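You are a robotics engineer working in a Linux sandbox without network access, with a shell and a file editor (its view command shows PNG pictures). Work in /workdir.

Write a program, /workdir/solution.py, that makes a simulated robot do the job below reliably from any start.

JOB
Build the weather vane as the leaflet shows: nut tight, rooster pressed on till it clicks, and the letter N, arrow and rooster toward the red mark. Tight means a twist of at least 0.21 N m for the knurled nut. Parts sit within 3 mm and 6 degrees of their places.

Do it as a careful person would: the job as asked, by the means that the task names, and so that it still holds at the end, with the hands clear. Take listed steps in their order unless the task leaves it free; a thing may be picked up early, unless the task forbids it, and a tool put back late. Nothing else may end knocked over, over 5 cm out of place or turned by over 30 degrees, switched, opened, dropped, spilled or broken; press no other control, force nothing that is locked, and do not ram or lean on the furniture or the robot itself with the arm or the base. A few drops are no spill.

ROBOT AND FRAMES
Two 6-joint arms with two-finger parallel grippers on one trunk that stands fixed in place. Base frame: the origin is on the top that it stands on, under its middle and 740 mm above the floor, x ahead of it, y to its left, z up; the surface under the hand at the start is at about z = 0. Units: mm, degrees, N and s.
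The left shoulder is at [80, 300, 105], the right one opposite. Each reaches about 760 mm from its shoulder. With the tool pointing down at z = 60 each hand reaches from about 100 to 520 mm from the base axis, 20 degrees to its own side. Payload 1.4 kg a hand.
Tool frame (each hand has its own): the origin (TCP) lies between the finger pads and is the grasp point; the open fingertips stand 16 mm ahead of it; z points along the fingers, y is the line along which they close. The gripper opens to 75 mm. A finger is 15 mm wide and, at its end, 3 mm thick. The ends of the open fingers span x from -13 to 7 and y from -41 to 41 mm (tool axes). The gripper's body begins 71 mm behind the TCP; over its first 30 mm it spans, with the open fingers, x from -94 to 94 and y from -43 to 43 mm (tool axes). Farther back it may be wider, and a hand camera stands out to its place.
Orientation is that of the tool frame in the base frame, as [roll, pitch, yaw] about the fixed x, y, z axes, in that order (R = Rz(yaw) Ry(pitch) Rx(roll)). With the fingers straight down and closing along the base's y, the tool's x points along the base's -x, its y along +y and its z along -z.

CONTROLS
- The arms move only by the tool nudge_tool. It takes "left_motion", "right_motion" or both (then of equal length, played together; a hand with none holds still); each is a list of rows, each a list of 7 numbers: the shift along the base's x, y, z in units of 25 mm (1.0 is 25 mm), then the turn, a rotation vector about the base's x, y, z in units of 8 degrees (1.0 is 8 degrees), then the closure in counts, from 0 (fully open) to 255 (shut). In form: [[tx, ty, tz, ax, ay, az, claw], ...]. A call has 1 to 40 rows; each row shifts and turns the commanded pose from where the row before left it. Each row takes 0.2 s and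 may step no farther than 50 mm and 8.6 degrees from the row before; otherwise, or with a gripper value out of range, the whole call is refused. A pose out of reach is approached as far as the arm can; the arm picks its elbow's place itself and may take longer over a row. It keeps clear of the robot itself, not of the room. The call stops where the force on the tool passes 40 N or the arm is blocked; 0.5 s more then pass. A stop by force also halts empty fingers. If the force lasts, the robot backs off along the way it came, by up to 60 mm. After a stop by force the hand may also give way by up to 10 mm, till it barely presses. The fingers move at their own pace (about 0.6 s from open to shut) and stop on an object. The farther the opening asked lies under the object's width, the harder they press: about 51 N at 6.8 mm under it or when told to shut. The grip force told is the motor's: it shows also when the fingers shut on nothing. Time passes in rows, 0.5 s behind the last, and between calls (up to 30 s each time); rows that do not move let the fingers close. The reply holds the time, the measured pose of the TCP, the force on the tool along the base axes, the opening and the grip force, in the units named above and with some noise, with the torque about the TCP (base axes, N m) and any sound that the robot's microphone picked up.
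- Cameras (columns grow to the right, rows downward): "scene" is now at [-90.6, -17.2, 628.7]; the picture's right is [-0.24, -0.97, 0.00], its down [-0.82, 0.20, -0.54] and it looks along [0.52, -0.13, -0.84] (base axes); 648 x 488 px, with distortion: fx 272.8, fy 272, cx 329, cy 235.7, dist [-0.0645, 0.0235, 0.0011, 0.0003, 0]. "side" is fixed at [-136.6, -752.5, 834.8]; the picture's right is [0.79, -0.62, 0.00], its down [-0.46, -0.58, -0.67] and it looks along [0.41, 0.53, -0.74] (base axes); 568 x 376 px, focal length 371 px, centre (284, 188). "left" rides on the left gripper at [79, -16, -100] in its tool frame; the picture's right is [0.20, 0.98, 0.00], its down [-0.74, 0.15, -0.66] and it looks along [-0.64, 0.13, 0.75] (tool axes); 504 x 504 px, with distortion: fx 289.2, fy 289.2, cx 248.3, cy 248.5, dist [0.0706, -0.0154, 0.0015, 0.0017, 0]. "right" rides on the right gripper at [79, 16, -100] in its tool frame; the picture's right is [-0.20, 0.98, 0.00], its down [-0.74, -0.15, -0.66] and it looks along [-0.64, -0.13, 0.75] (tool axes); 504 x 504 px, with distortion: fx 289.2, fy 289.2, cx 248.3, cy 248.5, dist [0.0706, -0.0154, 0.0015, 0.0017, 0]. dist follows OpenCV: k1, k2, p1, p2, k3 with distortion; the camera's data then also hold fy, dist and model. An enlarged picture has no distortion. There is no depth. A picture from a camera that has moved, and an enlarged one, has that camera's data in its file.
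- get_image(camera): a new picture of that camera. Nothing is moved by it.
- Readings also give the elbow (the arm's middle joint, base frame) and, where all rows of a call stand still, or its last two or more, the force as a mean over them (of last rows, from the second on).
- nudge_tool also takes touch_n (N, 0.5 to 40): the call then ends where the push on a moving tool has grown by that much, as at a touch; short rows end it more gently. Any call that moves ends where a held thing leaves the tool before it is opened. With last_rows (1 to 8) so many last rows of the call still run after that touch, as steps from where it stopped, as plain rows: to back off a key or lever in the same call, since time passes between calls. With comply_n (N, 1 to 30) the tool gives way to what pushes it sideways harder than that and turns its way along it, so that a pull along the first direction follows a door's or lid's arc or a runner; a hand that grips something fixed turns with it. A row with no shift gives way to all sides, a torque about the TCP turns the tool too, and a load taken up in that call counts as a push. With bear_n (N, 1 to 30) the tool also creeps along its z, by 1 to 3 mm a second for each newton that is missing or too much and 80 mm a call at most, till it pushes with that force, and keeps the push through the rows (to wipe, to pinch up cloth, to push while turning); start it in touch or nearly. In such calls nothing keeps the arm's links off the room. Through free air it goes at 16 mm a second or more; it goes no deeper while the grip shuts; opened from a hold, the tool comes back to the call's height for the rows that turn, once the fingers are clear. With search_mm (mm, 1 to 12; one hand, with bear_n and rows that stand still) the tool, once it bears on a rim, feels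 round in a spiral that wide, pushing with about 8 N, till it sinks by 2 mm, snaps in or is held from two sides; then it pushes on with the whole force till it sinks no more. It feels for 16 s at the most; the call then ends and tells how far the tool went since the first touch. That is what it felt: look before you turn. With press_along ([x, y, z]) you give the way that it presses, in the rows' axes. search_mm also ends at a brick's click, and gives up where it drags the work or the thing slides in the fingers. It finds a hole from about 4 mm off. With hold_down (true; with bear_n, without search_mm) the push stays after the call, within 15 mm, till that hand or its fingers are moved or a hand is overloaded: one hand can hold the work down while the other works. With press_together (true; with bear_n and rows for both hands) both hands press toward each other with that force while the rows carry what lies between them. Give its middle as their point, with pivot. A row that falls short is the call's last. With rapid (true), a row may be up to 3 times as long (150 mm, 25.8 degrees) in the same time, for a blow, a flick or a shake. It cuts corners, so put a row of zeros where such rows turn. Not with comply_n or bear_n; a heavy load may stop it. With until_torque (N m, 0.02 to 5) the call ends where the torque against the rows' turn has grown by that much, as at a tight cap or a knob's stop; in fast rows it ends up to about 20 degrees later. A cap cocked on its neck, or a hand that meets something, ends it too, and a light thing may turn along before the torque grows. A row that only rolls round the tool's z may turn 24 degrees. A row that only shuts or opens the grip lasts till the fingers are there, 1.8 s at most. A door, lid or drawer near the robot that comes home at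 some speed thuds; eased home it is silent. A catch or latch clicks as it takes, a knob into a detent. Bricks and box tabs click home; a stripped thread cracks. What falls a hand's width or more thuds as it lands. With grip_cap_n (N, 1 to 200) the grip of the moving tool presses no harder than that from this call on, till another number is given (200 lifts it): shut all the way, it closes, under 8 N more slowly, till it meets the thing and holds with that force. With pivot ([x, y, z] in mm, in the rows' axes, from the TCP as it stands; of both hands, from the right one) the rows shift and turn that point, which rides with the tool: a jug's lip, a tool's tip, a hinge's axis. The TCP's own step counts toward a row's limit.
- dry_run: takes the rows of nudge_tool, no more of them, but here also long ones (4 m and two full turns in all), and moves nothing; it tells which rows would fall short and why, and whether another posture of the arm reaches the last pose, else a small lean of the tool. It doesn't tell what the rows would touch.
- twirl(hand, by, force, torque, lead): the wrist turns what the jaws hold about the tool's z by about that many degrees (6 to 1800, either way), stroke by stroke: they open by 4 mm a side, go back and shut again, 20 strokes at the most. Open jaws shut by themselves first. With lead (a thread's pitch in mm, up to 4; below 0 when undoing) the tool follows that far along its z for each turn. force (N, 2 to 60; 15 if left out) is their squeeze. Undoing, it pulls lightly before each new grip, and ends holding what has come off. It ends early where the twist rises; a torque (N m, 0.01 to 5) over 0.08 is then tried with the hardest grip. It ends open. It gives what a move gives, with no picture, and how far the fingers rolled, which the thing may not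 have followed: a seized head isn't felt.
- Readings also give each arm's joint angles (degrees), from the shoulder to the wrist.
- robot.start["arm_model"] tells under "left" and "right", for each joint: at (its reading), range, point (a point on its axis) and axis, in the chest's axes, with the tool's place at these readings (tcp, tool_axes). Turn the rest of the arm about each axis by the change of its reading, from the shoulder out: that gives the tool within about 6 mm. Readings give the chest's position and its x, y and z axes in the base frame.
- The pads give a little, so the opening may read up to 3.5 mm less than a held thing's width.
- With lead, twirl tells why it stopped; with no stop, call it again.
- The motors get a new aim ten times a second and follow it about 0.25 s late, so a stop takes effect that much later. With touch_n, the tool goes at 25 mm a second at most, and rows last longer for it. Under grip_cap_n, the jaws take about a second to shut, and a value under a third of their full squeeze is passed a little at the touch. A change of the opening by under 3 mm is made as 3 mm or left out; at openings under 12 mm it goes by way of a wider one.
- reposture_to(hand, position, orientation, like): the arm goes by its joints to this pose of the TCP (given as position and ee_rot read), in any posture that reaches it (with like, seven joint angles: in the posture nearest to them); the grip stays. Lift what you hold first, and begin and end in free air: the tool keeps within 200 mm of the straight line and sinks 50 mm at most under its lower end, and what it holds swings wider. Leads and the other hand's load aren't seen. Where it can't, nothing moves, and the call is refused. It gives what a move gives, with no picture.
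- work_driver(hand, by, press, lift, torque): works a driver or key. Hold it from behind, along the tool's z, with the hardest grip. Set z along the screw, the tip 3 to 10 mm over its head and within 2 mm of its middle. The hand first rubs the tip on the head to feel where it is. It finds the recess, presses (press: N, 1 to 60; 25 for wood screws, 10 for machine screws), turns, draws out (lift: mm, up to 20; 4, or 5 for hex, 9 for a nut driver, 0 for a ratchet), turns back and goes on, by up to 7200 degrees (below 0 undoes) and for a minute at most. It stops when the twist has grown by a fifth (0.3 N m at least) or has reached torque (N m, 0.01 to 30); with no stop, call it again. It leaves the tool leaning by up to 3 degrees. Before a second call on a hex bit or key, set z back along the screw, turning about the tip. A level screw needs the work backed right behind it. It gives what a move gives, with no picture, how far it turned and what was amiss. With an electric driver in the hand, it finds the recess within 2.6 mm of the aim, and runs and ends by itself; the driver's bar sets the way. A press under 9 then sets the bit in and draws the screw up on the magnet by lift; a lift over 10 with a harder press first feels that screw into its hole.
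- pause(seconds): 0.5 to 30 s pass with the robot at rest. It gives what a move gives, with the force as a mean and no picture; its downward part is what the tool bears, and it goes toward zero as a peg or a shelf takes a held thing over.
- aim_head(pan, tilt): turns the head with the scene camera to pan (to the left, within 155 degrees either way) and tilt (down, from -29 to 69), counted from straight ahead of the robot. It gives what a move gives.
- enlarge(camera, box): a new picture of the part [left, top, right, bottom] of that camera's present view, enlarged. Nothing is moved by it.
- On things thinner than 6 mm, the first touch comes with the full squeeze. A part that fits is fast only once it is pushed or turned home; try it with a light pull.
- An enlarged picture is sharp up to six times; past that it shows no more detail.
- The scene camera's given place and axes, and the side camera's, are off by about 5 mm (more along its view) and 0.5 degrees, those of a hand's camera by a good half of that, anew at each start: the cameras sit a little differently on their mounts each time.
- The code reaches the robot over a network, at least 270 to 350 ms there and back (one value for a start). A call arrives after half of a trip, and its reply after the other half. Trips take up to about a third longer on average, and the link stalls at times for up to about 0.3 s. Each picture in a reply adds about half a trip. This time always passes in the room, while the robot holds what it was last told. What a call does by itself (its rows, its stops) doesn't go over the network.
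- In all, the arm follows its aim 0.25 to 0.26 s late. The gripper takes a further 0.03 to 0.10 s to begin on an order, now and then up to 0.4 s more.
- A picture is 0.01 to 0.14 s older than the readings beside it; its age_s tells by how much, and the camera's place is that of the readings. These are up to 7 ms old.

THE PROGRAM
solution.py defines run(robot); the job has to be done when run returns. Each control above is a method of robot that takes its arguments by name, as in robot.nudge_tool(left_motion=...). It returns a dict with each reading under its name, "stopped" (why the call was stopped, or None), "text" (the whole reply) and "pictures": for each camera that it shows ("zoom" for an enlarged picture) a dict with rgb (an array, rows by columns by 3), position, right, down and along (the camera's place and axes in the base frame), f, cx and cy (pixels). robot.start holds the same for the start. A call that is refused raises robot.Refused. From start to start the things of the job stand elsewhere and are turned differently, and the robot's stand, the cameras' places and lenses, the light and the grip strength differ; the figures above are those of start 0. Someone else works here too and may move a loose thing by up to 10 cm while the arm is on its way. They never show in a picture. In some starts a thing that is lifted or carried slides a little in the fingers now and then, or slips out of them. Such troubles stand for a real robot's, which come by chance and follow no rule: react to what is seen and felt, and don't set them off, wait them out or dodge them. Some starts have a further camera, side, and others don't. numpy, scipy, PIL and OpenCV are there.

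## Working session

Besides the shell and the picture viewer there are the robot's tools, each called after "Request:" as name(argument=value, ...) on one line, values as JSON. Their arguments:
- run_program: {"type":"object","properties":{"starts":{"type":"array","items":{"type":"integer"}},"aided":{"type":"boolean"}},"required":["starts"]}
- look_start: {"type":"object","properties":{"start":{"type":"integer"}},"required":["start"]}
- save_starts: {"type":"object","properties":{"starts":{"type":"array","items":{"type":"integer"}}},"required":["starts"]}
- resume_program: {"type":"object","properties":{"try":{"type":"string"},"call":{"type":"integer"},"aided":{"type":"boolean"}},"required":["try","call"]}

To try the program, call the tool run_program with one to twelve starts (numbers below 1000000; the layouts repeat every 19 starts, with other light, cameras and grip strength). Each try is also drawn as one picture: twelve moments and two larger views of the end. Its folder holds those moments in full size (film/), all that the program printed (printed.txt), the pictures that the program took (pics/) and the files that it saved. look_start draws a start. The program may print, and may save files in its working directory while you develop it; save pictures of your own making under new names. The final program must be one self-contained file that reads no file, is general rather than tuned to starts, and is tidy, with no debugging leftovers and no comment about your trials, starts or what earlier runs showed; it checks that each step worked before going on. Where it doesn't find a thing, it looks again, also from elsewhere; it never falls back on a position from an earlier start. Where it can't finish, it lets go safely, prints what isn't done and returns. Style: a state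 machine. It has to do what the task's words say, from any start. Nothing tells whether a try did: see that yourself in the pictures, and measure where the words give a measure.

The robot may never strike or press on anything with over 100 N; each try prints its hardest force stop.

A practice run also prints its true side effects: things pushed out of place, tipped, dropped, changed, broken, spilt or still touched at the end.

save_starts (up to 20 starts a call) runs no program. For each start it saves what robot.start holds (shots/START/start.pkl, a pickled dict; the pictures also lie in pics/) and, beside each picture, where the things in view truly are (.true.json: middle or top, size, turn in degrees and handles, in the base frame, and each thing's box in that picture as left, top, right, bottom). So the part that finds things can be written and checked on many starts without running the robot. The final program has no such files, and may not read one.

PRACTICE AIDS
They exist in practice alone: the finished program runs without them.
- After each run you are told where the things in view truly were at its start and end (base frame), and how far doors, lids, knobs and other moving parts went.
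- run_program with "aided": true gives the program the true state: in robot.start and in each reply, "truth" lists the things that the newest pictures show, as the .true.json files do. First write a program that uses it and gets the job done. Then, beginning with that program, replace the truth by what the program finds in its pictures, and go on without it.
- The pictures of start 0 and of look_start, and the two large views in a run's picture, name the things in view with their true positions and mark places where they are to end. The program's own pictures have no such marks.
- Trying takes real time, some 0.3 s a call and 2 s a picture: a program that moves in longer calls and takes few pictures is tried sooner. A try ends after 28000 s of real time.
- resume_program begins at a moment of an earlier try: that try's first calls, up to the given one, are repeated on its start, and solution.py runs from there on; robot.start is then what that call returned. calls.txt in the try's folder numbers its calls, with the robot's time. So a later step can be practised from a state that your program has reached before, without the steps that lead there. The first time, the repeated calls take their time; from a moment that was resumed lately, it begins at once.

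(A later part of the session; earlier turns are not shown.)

View /workdir/v/a.png

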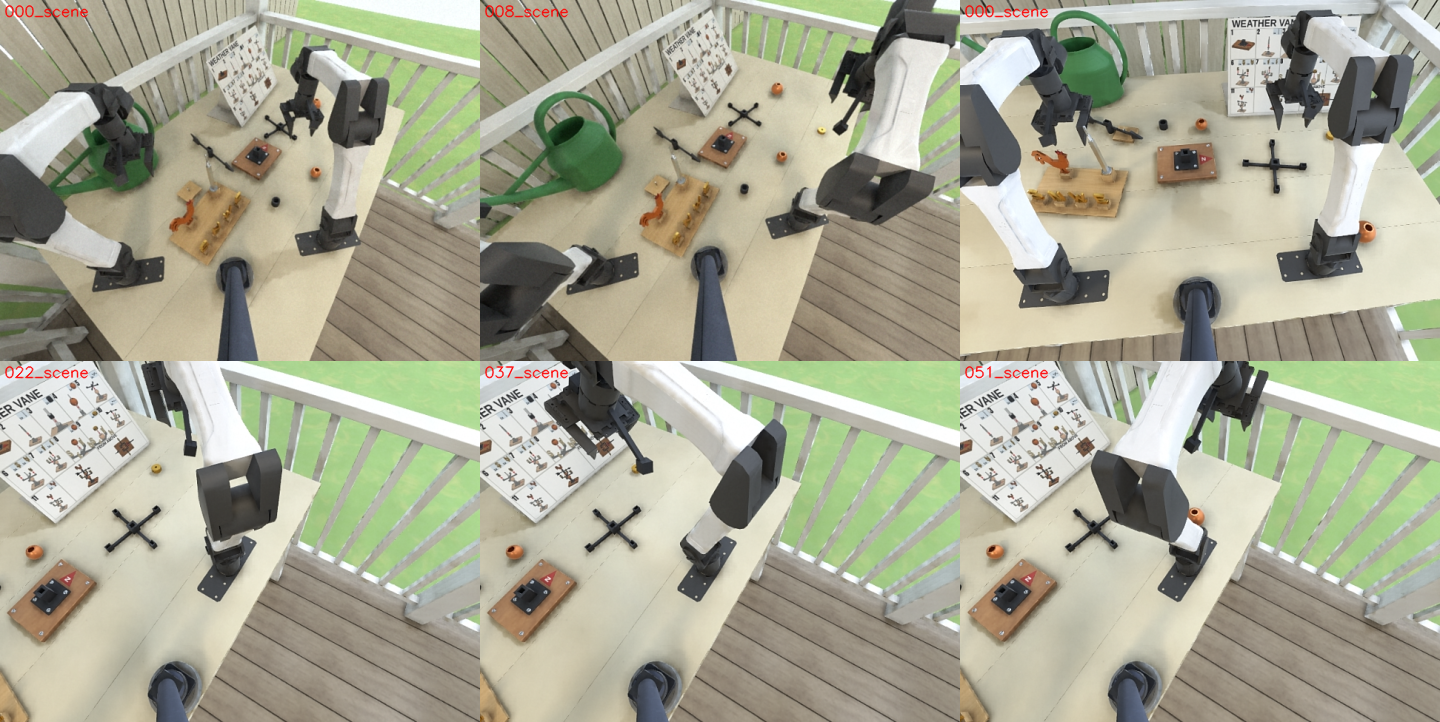

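```bash
cd /workdir && wc -l src/*.py dev/*.py && cat src/s00_head.py src/s10_geom.py
```

```text
    17 src/s00_head.py
   161 src/s10_geom.py
   215 src/s20_shape.py
   124 src/s25_parts.py
   219 src/s30_vision.py
   119 src/s32_detect.py
   207 src/s35_belief.py
   135 src/s40_plan.py
   176 src/s50_rig.py
   191 src/s55_grips.py
    54 src/s58_search.py
   116 src/s60_skills.py
    69 src/s65_turn.py
     8 dev/bp.py
    17 dev/c1.py
    22 dev/c2.py
    13 dev/c3.py
    29 dev/cal15.py
    14 dev/d1.py
    90 dev/devrob.py
    63 dev/dv.py
    11 dev/f1.py
    34 dev/f2.py
     6 dev/f3.py
    17 dev/f4.py
    16 dev/f5.py
    13 dev/f6.py
    59 dev/harness.py
    50 dev/kin.py
     4 dev/lib.py
    46 dev/m1.py
    31 dev/m2.py
    36 dev/mv.py
    65 dev/oldfit.py
    18 dev/p1.py
    20 dev/p2.py
    28 dev/p3.py
    14 dev/r1.py
    11 dev/r2.py
    13 dev/refit.py
    39 dev/sim.py
    17 dev/t1.py
    39 dev/t2.py
    30 dev/t3.py
     7 dev/t4.py
    12 dev/t5.py
    35 dev/t6.py
    19 dev/t7.py
  2749 total
"""Builds the weather vane of the leaflet with two arms."""
import functools
import itertools

import cv2
import numpy as np
from scipy.spatial.transform import Rotation

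DEG = np.pi / 180
UP = np.array([0.0, 0.0, 1.0])
HANDS = ("right", "left")


class Trouble(Exception):
    """A step did not work out."""


# ---------------------------------------------------------------- poses

def _turn(angle, i, j):
    """Rotation matrices that turn axis i toward axis j; angle (degrees) may be an array."""
    angle = np.asarray(angle, float) * DEG
    m = np.zeros(angle.shape + (3, 3))
    m[..., 3 - i - j, 3 - i - j] = 1
    m[..., i, i] = m[..., j, j] = np.cos(angle)
    m[..., j, i] = np.sin(angle)
    m[..., i, j] = -m[..., j, i]
    return m


def rx(angle):
    return _turn(angle, 1, 2)


def ry(angle):
    return _turn(angle, 2, 0)


def rz(angle):
    return _turn(angle, 0, 1)


def pose(rot=np.eye(3), at=(0, 0, 0)):
    m = np.eye(4)
    m[:3, :3], m[:3, 3] = rot, at
    return m


def spin(angle):
    return pose(rz(angle))


def shift(x=0.0, y=0.0, z=0.0):
    return pose(at=(x, y, z))


def inverse(m):
    return pose(m[:3, :3].T, -m[:3, :3].T @ m[:3, 3])


def carry(m, points):
    return np.asarray(points, float) @ m[:3, :3].T + m[:3, 3]


def to_rotvec(rot):
    return Rotation.from_matrix(rot).as_rotvec() / DEG


def from_rotvec(vector):
    return cv2.Rodrigues(np.asarray(vector, float) * DEG)[0]


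def twist(six):
    """The pose made of a shift (mm) and a rotation vector (degrees)."""
    return pose(from_rotvec(six[3:]), six[:3])


def moved(m, six):
    """Pose m shifted along, and turned on the spot about, the outer frame's axes."""
    return pose(from_rotvec(six[3:]) @ m[:3, :3], m[:3, 3] + six[:3])


def difference(a, b):
    """The six numbers for which moved(b, six) is a."""
    return np.r_[a[:3, 3] - b[:3, 3], to_rotvec(a[:3, :3] @ b[:3, :3].T)]


def norm(v):
    return np.linalg.norm(v, axis=-1)


def unit(v):
    v = np.asarray(v, float)
    return v / np.maximum(norm(v), 1e-9)[..., None]


def dot(a, b):
    return (a * b).sum(-1)


def wrap(angle, period=360):
    return (angle + period / 2) % period - period / 2


def heading(m):
    return np.arctan2(m[1, 0], m[0, 0]) / DEG


def lean(m):
    return np.arccos(np.clip(m[2, 2], -1, 1)) / DEG


# ---------------------------------------------------------------- arm kinematics

FINGERS_DOWN = np.diag([-1.0, 1.0, -1.0])
SIDE = {"right": 1, "left": -1}
SHOULDER = {hand: np.array([60.0, -300.0 * side, 105.0]) for hand, side in SIDE.items()}
UPPER_ARM = np.array([0.0, 0.0, 264.0])
FOREARM = np.array([-60.0, 0.0, 245.0])
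WRIST = np.array([0.0, 0.0, -73.9])
HAND = np.array([44.0, 0.0, 166.3])
STIFFNESS = np.array([500, 500, 500, 10, 10, 10])  # N m to the radian
LIMITS = {hand: np.array([sorted((-148 * side, 173 * side)), (-88, 118), (2, 175), (-88, 88), (-88, 88), (-118, 118)], float)
          for hand, side in SIDE.items()}


def tool_pose(at, yaw=0.0, tilt=0.0):
    """Fingers down, closing level; a positive tilt swings the fingertips toward yaw and lowers the camera."""
    return pose(rz(yaw) @ ry(-tilt) @ FINGERS_DOWN, at)


def links(hand, q):
    """Origin and axes of upper arm, forearm, wrist and tool; q may hold many sets of joint angles."""
    q = np.asarray(q, float)
    base = rz(q[..., 0])
    upper = base @ ry(q[..., 1])
    fore = upper @ ry(q[..., 2])
    wrist = fore @ ry(q[..., 3] - 180)
    tool = wrist @ rx(q[..., 4]) @ rz(q[..., 5]) @ FINGERS_DOWN
    shoulder = SHOULDER[hand] + 20 * base[..., 0]
    elbow = shoulder + upper @ UPPER_ARM
    joint = elbow + fore @ FOREARM
    return (shoulder, upper), (elbow, fore), (joint, wrist), (joint + wrist @ WRIST + tool @ HAND, tool)


def forward(hand, q):
    at, rot = links(hand, q)[3]
    return pose(rot, at)


def backward(hand, m):
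    """Joint angles that put the tool at pose m (or at many poses); where the arm is too short it is fully stretched."""
    joint = m[..., :3, 3] - m[..., :3, :3] @ HAND - SHOULDER[hand]
    swing = np.arctan2(joint[..., 1], joint[..., 0]) / DEG
    rot = rz(-swing) @ m[..., :3, :3] @ FINGERS_DOWN
    pitch = np.arctan2(rot[..., 0, 2], rot[..., 2, 2]) / DEG
    wrist = ry(pitch) @ WRIST
    out, up = norm(joint[..., :2]) - 20 - wrist[..., 0], joint[..., 2] - wrist[..., 2]
    a, b = norm(UPPER_ARM), norm(FOREARM)
    bend = np.arccos(np.clip((out * out + up * up - a * a - b * b) / (2 * a * b), -1, 1))
    shoulder = (np.arctan2(out, up) - np.arctan2(b * np.sin(bend), a + b * np.cos(bend))) / DEG
    elbow = (bend - np.arctan2(FOREARM[0], FOREARM[2])) / DEG
    return np.stack([swing, shoulder, elbow, pitch + 180 - shoulder - elbow, np.arcsin(np.clip(-rot[..., 1, 2], -1, 1)) / DEG,
                     np.arctan2(rot[..., 1, 0], rot[..., 1, 1]) / DEG], -1)


def give(hand, q, point):
    """Degrees by which the joints' aims must lead for each newton pressed down at a point (given in the tool's frame)."""
    at, rot = links(hand, q[..., None, :] + np.r_[np.zeros((1, 6)), 0.01 * np.eye(6)])[3]
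    height = at[..., 2] + dot(rot[..., 2, :], point[..., None, :])
    return (height[..., :1] - height[..., 1:]) / 0.01 / 1000 / DEG ** 2 / STIFFNESS


def joint_room(hand, q):
    """Degrees left to the nearest joint limit; the elbow also keeps away from full stretch."""
    return np.minimum(np.minimum(q - LIMITS[hand][:, 0], LIMITS[hand][:, 1] - q).min(-1), q[..., 2] - 28)
```

```bash
cd /workdir && cat src/s20_shape.py src/s25_parts.py
```

```text
# ---------------------------------------------------------------- shapes

BLACK, COPPER, BRASS, STEEL, WOOD, RED, GREEN, TABLE = range(8)
UPRIGHT = pose(rx(90))  # an outline drawn in x and y stands up in x and z


def rectangle(length, width, x=0.0, y=0.0):
    return np.array([(-1, -1), (1, -1), (1, 1), (-1, 1)]) * (length / 2, width / 2) + (x, y)


def triangulate(outline):
    """Ear clipping of an anticlockwise outline, as index triples."""
    def area(a, b, c):
        return (b[0] - a[0]) * (c[1] - a[1]) - (b[1] - a[1]) * (c[0] - a[0])

    left, found = list(range(len(outline))), []
    while len(left) > 2:
        for k in range(len(left)):
            ear = left[k - 2], left[k - 1], left[k]
            a, b, c = outline[list(ear)]
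            if area(a, b, c) > 0 and not any(min(area(a, b, p), area(b, c, p), area(c, a, p)) > 0
                                             for p in outline[[i for i in left if i not in ear]]):
                break
        found.append(ear)
        left.remove(ear[1])
    return found


class Solid:
    """An obstacle: a box, or (with two sizes) a cylinder, about the origin of a frame."""

    def __init__(self, frame, *size):
        self.frame, self.half = frame, np.array(size, float) / 2

    def at(self, frame):
        return Solid(frame @ self.frame, *(2 * self.half))

    def distance(self, points):
        local = (points - self.frame[:3, 3]) @ self.frame[:3, :3]
        if len(self.half) == 2:
            local = np.stack([norm(local[..., :2]), local[..., 2]], -1)
        beyond = np.abs(local) - self.half
        return norm(np.maximum(beyond, 0)) + np.minimum(beyond.max(-1), 0)


def block(length, width, low, high, x=0.0, y=0.0):
    return Solid(shift(x, y, (low + high) / 2), length, width, high - low)


def post(diameter, low, high, x=0.0, y=0.0):
    return Solid(shift(x, y, (low + high) / 2), diameter, high - low)


class Shape:
    """A thing's edges, to be matched in pictures, its faces, which hide edges, and solids that enclose it."""

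    def __init__(self, step=1.5, round=False):
        self.step, self.round = step, round
        self.sharp = np.zeros((0, 13))   # point, tangent, both faces' normals, colour
        self.smooth = np.zeros((0, 10))  # point on an axis, axis, radius, normal (radial, axial), colour
        self.faces = np.zeros((0, 3, 3))
        self.sphere = None
        self.solids = []

    def _sharp(self, frame, colour, points, *directions):
        rot = frame[:3, :3].T
        columns = [carry(frame, points)] + [np.broadcast_to(d, points.shape) @ rot for d in directions]
        self.sharp = np.vstack([self.sharp, np.c_[np.hstack(columns), np.full(len(points), colour)]])

    def _fractions(self, length):
        count = max(1, int(round(length / self.step)))
        return ((np.arange(count) + 0.5) / count)[:, None]

    def edge(self, a, b, one, other, colour, frame=np.eye(4)):
        a, b = np.asarray(a, float), np.asarray(b, float)
        self._sharp(frame, colour, a + (b - a) * self._fractions(norm(b - a)), unit(b - a), one, other)
        return self

    def mark(self, outline, z, colour, frame=np.eye(4)):
        """An outline on a face: paint, or the rim of a hole."""
        for a, b in zip(outline, np.roll(outline, -1, 0)):
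            self.edge((*a, z), (*b, z), UP, UP, colour, frame)
        return self

    def loft(self, sections, colour, frame=np.eye(4)):
        """A body through level sections, each an (outline, z), listed from below; the outlines run anticlockwise."""
        rings = np.array([np.c_[outline, np.full(len(outline), z)] for outline, z in sections], float)
        ahead = np.roll(rings, -1, 1)
        walls = unit(np.cross(ahead[1:] - rings[:-1], rings[1:] - ahead[:-1]))
        ends = np.tile(UP, (1, rings.shape[1], 1))
        normals = np.concatenate([-ends, walls, ends])
        for k, n in np.ndindex(rings.shape[:2]):
            if normals[k, n] @ normals[k + 1, n] < 0.85:
                self.edge(rings[k, n], ahead[k, n], normals[k, n], normals[k + 1, n], colour, frame)
            if k and normals[k, n] @ normals[k, n - 1] < 0.85:
                self.edge(rings[k - 1, n], rings[k, n], normals[k, n], normals[k, n - 1], colour, frame)
        low, high = rings.min((0, 1)), rings.max((0, 1))
        self.solids.append(Solid(frame @ shift(*(low + high) / 2), *(high - low)))
        ears = np.array(triangulate(rings[0, :, :2]))
        faces = [np.stack(corners, 2).reshape(-1, 3, 3) for corners in
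                 ((rings[:-1], ahead[:-1], ahead[1:]), (rings[:-1], ahead[1:], rings[1:]))]
        self.faces = np.vstack([self.faces, carry(frame, np.vstack(faces + [rings[-1][ears], rings[0][ears[:, ::-1]]]))])
        return self

    def prism(self, outline, low, high, colour, frame=np.eye(4)):
        outline = np.asarray(outline, float)
        if cv2.contourArea(outline.astype(np.float32), True) < 0:
            outline = outline[::-1]
        return self.loft([(outline, low), (outline, high)], colour, frame)

    def box(self, length, width, low, high, colour, x=0.0, y=0.0, frame=np.eye(4)):
        return self.prism(rectangle(length, width, x, y), low, high, colour, frame)

    def ring(self, radius, z, colour, frame=np.eye(4), one=(0, 1), other=(0, 1)):
        """A circular edge between two faces with the given (radial, axial) normals."""
        out = rz(360 * self._fractions(2 * np.pi * radius)[:, 0])[..., 0]
        self._sharp(frame, colour, out * radius + z * UP, np.cross(UP, out),
                    out * one[0] + UP * one[1], out * other[0] + UP * other[1])
        return self

    def lathe(self, profile, colour, frame=np.eye(4), hides=True):
        """A turned body; profile lists (radius, z) from below."""
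        profile = np.array([(0, profile[0][1]), *profile, (0, profile[-1][1])], float)
        normals = unit(np.diff(profile, axis=0)[:, ::-1] * (1, -1))
        for k in range(1, len(profile) - 1):
            if normals[k - 1] @ normals[k] < 0.85 and profile[k, 0] > 1:
                self.ring(*profile[k], colour, frame, normals[k - 1], normals[k])
        for a, b, normal in zip(profile, profile[1:], normals):
            if normal[0] > 0.05:
                r, z = (a + (b - a) * self._fractions(norm(b - a))).T
                rest = np.tile([*normal, colour], (len(r), 1))
                rows = np.c_[carry(frame, z[:, None] * UP), np.tile(frame[:3, 2], (len(r), 1)), r, rest]
                self.smooth = np.vstack([self.smooth, rows])
        return self._turned_faces(profile, frame) if hides else self

    def _turned_faces(self, profile, frame):
        self.solids.append(post(2 * profile[:, 0].max(), profile[0, 1], profile[-1, 1]).at(frame))
        spokes = rz(np.linspace(0, 360, 13))[..., 0]
        grid = spokes * profile[:, None, :1] + UP * profile[:, None, 1:]
        a, b, c, d = grid[:-1, :-1], grid[:-1, 1:], grid[1:, 1:], grid[1:, :-1]
        faces = np.vstack([np.stack(corners, 2).reshape(-1, 3, 3) for corners in ((a, b, c), (a, c, d))])
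        self.faces = np.vstack([self.faces, carry(frame, faces)])
        return self

    def ball(self, radius, height, colour):
        """A sphere with flat top and bottom."""
        self.sphere = radius, height / 2, colour
        angles = np.linspace(-1, 1, 6) * np.arcsin(height / 2 / radius)
        normals = np.c_[np.cos(angles), np.sin(angles)]
        profile = normals * radius + (0, height / 2)
        self.ring(*profile[0], colour, one=normals[0], other=(0, -1)).ring(*profile[-1], colour, one=normals[-1])
        return self._turned_faces(np.vstack([(0, 0), profile, (0, height)]), np.eye(4))

    def add(self, other, frame):
        self._sharp(frame, other.sharp[:, 12], *(other.sharp[:, k:k + 3] for k in (0, 3, 6, 9)))
        smooth = np.c_[carry(frame, other.smooth[:, :3]), other.smooth[:, 3:6] @ frame[:3, :3].T, other.smooth[:, 6:]]
        self.smooth = np.vstack([self.smooth, smooth])
        self.faces = np.vstack([self.faces, carry(frame, other.faces)])
        self.solids += [solid.at(frame) for solid in other.solids]
        return self

    def hull(self, spacing=6):
        """Sparse points that span the shape."""
        points = self.sharp[:, :3]
        if self.sphere:
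            points = np.vstack([points, self.faces.reshape(-1, 3)])
        points = np.vstack([points, self.smooth[:, :3]])
        return points[np.unique(np.round(points / spacing), axis=0, return_index=True)[1]]

    def outline_from(self, eye):
        """Edge points that face the eye, the normals of their planes of sight, colours, and which lie on the outline."""
        point, tangent, one, other = (self.sharp[:, k:k + 3] for k in (0, 3, 6, 9))
        sight = unit(eye - point)
        facing = np.c_[dot(one, sight), dot(other, sight)]
        keep = facing.max(1) > 0.02
        normal = unit(np.cross(tangent, sight))
        normal *= np.where(dot(normal, one + other) < 0, -1, 1)[:, None]
        found = [(point[keep], normal[keep], self.sharp[keep, 12], facing.min(1)[keep] <= 0.02)]
        centre, axis = self.smooth[:, :3], self.smooth[:, 3:6]
        radius, radial, axial, colour = self.smooth[:, 6:].T
        height = dot(eye - centre, axis)
        across = eye - centre - height[:, None] * axis
        cosine = (radial * radius - axial * height) / (radial * norm(across) + 1e-9)
        keep = np.abs(cosine) < 1
        for sign in (1, -1):
            sine = sign * np.sqrt(np.maximum(1 - cosine ** 2, 0))
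            out = unit(across) * cosine[:, None] + np.cross(axis, unit(across)) * sine[:, None]
            found.append(((centre + out * radius[:, None])[keep], (out * radial[:, None] + axis * axial[:, None])[keep],
                          colour[keep], np.ones(keep.sum(), bool)))
        if self.sphere:
            radius, middle, colour = self.sphere
            sight, cosine = unit(eye - middle * UP), min(radius / norm(eye - middle * UP), 1)
            circle = rz(360 * self._fractions(2 * np.pi * radius)[:, 0])[..., 0][:, :2] @ np.linalg.svd(sight[None])[2][1:]
            normal = sight * cosine + circle * np.sqrt(1 - cosine ** 2)
            normal = normal[np.abs(normal[:, 2]) * radius < middle]
            found.append((normal * radius + middle * UP, normal, np.full(len(normal), colour), np.ones(len(normal), bool)))
        return [np.concatenate(column) for column in zip(*found)]


def hidden(points, faces, slack=0.8):
    """Which points lie behind a face; both are given in a camera's frame."""
    if not len(points) or not len(faces):
        return np.zeros(len(points), bool)
    spots = points[:, :2] / points[:, 2:]
    beside = ((faces[..., :2] < spots.min(0) * faces[..., 2:]).all(1) | (faces[..., :2] > spots.max(0) * faces[..., 2:]).all(1))
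    faces = faces[~beside.any(1) & (faces[..., 2].min(1) < points[:, 2].max())]
    normals = np.cross(faces[:, 1] - faces[:, 0], faces[:, 2] - faces[:, 0])
    offsets = dot(normals, faces[:, 0])
    faces, normals, offsets = (a[offsets < -1e-6] for a in (faces, normals, offsets))
    inside = points @ normals.T * (1 - slack / norm(points))[:, None] < offsets
    for k in range(3):
        inside &= points @ np.cross(faces[:, k - 1], faces[:, k]).T <= 0
    return inside.any(1)


# ---------------------------------------------------------------- the kit, the room and the hand

def outline(text):
    return np.array(text.split(), float).reshape(-1, 2)


LETTER_OUTLINES = {
    "S": outline("""-14.5 13.7 -14.5 10.3 -7 4.7 8.4 4.5 15.2 11.8 11.8 22.7 -5.8 29.1 -7 32.9 -3.1 36.5 4.1 36.5 10.5 32.4
        13.6 33.6 14.2 36.9 6.6 42.4 -6 42.5 -13.6 35.4 -10.3 24.1 6.7 18.2 8.4 13.7 4.8 10 -4.1 10.1 -11.1 15.1"""),
    "N": outline("-15 5.7 -12 4.3 -9 5.7 -9 30.3 9.6 5.5 12 4.3 15 5.7 15 40.9 12 42.3 9 40.9 9 16.3 -9.6 41.1 -12 42.3 -15 40.9"),
    "W": outline("""-11.8 4.7 -6.2 4.7 0 21.7 6.2 4.7 11.8 4.7 20.2 40.6 17.5 42.6 14.2 41.9 8.4 17.4 2.8 32.4 -2.8 32.4
        -8.4 17.4 -14.2 41.9 -17.5 42.6 -20.2 40.6"""),
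    "E": outline("""-13.2 7.6 -11.7 6.1 13.4 6.1 14.8 9.1 13.4 12.1 -7.2 12.1 -7.2 21.6 9.2 21.6 10.5 24.6 9.2 27.6 -7.2 27.6
        -7.2 37.1 13.4 37.1 14.8 40.1 13.4 43.1 -11.7 43.1 -13.2 41.6""")}
ROOSTER_OUTLINE = outline("""-5.5 23.2 10.1 23 25.2 32.9 31.3 47.7 30.6 50.7 33.4 79.2 42.6 80.8 33 86 29.5 90.2
    21.1 89.2 10.3 56.5 -10 54.2 -19.9 77.9 -33.9 94.2 -49.4 91.6 -59.4 78 -57.4 74.2 -53.3 73.6 -44.9 84.3 -37.8 85.6
    -33.5 80.1 -35.6 77.7 -40.4 80.5 -42.9 80.5 -55.1 68.8 -58.6 54.9 -55.5 52 -51.1 52.7 -46.8 66.2 -41.8 71 -36.2 67.3
    -36.2 64.3 -39.7 65.3 -41.9 64.3 -50.3 52.7 -50.4 39.6 -46.6 37.9 -42.7 39.6 -42.6 50.1 -38.7 55.5 -33.5 54.1
    -23.6 40.9 -19.9 32.4""")
ROOSTER_COMB = outline("18.9 86.7 15.6 96.5 22 91.6 23.6 100.1 27.9 90.8 33.7 97.5 32.7 86.3")
ROOSTER_LEG = outline("-5.5 23.2 -7 15.8 -5.1 4.5 -1.2 4.5 -3 16.1 -1.4 23.2")
RED_MARK = outline("41 20.2 41 -20.2 81.8 0")
SHEET = pose(rx(62))
SLOTS = {"mast": shift(80, 45, 43), "rooster": shift(-50, 45, 26), "S": shift(-90, -45, 26), "N": shift(-30, -45, 26),
         "W": shift(30, -45, 26), "E": shift(90, -45, 26)}


def square(side):
    return rectangle(side, side)


def tenon(shape, length, width, depth, chamfer, colour):
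    return shape.loft([(rectangle(length - 2 * chamfer, width - 2 * chamfer), -depth),
                       (rectangle(length, width), chamfer - depth), (rectangle(length, width), 0)], colour)


def base_shape():
    shape = Shape(2).box(169.4, 129.5, 0, 14, WOOD).box(69.6, 69.6, 14, 19, BLACK).box(25.6, 25.6, 19, 55.5, BLACK)
    for x, y in square(2):
        shape.lathe([(4.2, 14), (4.2, 15.4)], STEEL, shift(72.5 * x, 52.3 * y), False)
        shape.lathe([(4.5, 19), (4.5, 20.2)], STEEL, shift(26.2 * x, 26.2 * y), False)
    return shape.mark(square(15.6), 55.5, BLACK).mark(RED_MARK, 14, RED)


def holder_shape():
    shape = Shape(3).box(249.4, 149.6, 0, 10, WOOD)
    for name, slot in SLOTS.items():
        length, width = {"mast": (31, 31), "rooster": (34, 24)}.get(name, (30.5, 23.5))
        shape.box(length, width, 10, slot[2, 3] - 1, WOOD, *slot[:2, 3])
    return shape


def mast_shape():
    shape = tenon(Shape(1.5), 11.6, 11.6, 32.2, 2, STEEL).lathe([(14, 0), (14, 5.2)], STEEL)
    shape.loft([(square(11.5), 5.2), (square(11.5), 126), (square(8.2), 128.3)], STEEL)
    return shape.lathe([(3.75, 128.3), (3.75, 146.6)], STEEL).lathe([(3.05, 146.6), (3.05, 173.7), (1.45, 176)], STEEL)


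def cross_shape():
    shape = Shape(1.5).box(24.8, 24.8, 0, 24, BLACK).mark(square(13.3), 24, BLACK)
    for turn in (pose(rz(angle)) for angle in range(0, 360, 90)):
        shape.box(64, 7.7, 0.3, 7.6, BLACK, 44.4, frame=turn).box(17.6, 13.6, 0, 18, BLACK, 85.2, frame=turn)
        shape.mark(rectangle(14.8, 10.8, 85.2), 18, BLACK, turn)
    return shape


def letter_shape(name):
    shape = tenon(Shape(1), 10, 6, 13, 1.2, BRASS).box(29.8, 6.6, 0, 4.9, BRASS)
    return shape.prism(LETTER_OUTLINES[name], -2.95, 2.95, BRASS, UPRIGHT)


def arrow_shape():
    shape = Shape(1.5).lathe([(10.85, 0), (10.85, 31.8)], BLACK).box(21.8, 13.6, 31.8, 46, BLACK)
    shape.mark(rectangle(16.5, 8.3), 46, BLACK).box(81, 6.2, 21.1, 27.5, BLACK, 51.4).box(54, 6.2, 21.1, 27.5, BLACK, -37.9)
    shape.prism(outline("92 7.8 135.5 24.3 92 40.8"), -2, 2, BLACK, UPRIGHT)
    tail = outline("-64.8 27.5 -77.8 43 -122 43 -106 24.3 -122 5.6 -77.8 5.6 -64.8 21.1")
    return shape.prism(tail, -2, 2, BLACK, UPRIGHT)


def rooster_shape():
    shape = tenon(Shape(1.5), 14, 6, 12, 1.2, COPPER).box(25.7, 7.6, 0, 4.8, COPPER)
    shape.prism(ROOSTER_OUTLINE, -3.95, 3.95, COPPER, UPRIGHT).prism(ROOSTER_COMB, -2, 2, RED, UPRIGHT)
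    for x in (0, 10):
        shape.prism(ROOSTER_LEG + (x, 0), -3, 3, COPPER, UPRIGHT)
    return shape


def finger_shape(gap):
    """The blades of both fingers, in the tool frame."""
    shape = Shape(1.5)
    for side in (1, -1):
        sections = []
        for z, near, far, back, thick in ((-46, 10.9, -47.5, 4, 26), (-20.2, 8.1, -31.7, 10, 5.7), (15, 4.7, -6.4, 5.9, 2.5)):
            corners = np.array([(far, 0), (near, 0), (back, thick), (far + 1, thick)]) + (0, gap / 2)
            sections.append(((corners * (1, side))[::side], z))
        shape.loft(sections, BLACK)
    shape.sharp = shape.sharp[shape.sharp[:, 2] > -35]
    return shape


def hand_faces(hand, gap):
    """A slightly generous hull of the hand and its camera, which hides things from other cameras."""
    shape = Shape(100).box(108, 92, -105, -66, BLACK, -42).box(72, 72, -215, -105, BLACK, -44)
    shape.box(34, 34, -118, -84, BLACK, 79, 16 * SIDE[hand]).box(80, 22, -140, -112, BLACK, 28, 8 * SIDE[hand])
    for side in (1, -1):
        shape.loft([(rectangle(108, 28, -42, side * (gap / 2 + 13)), -66), (rectangle(62, 27, -19, side * (gap / 2 + 13)), -45),
                    (rectangle(43, 7, -12, side * (gap / 2 + 3)), -19), (rectangle(15, 4, -1, side * (gap / 2 + 1.6)), 16)], BLACK)
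    return shape.faces


ARM_FACES = (Shape(100).box(95, 95, -60, 310, BLACK).faces, Shape(100).box(95, 85, -45, 280, BLACK, -48).faces,
             Shape(100).box(125, 75, -110, 20, BLACK, 30).faces)
SHAPES = {
    "base": base_shape(), "holder": holder_shape(), "mast": mast_shape(), "cross": cross_shape(),
    "sleeve": Shape(1, True).lathe([(14, 0), (14, 25)], BLACK).ring(9.3, 25, BLACK),
    "large ball": Shape(1, True).ball(28, 50.2, COPPER).ring(9.25, 50.2, COPPER),
    "small ball": Shape(1, True).ball(20, 31.8, COPPER).ring(9.15, 31.8, COPPER),
    "nut": Shape(1, True).lathe([(15.35, 0), (15.35, 14)], BRASS).ring(4.2, 14, BRASS),
    "arrow": arrow_shape(), "rooster": rooster_shape(), **{name: letter_shape(name) for name in LETTER_OUTLINES},
    "can": Shape(50).box(250, 160, 0, 205, GREEN, 20).box(270, 40, 0, 305, GREEN, 20).box(220, 50, 20, 305, GREEN, -205),
    "leaflet": Shape(50).box(430, 305, -20, 5, WOOD, 0, 148, SHEET),
    "stand": Shape(2).box(70, 60, 0, 10, WOOD).lathe([(3, 10), (3, 32)], STEEL)}
```

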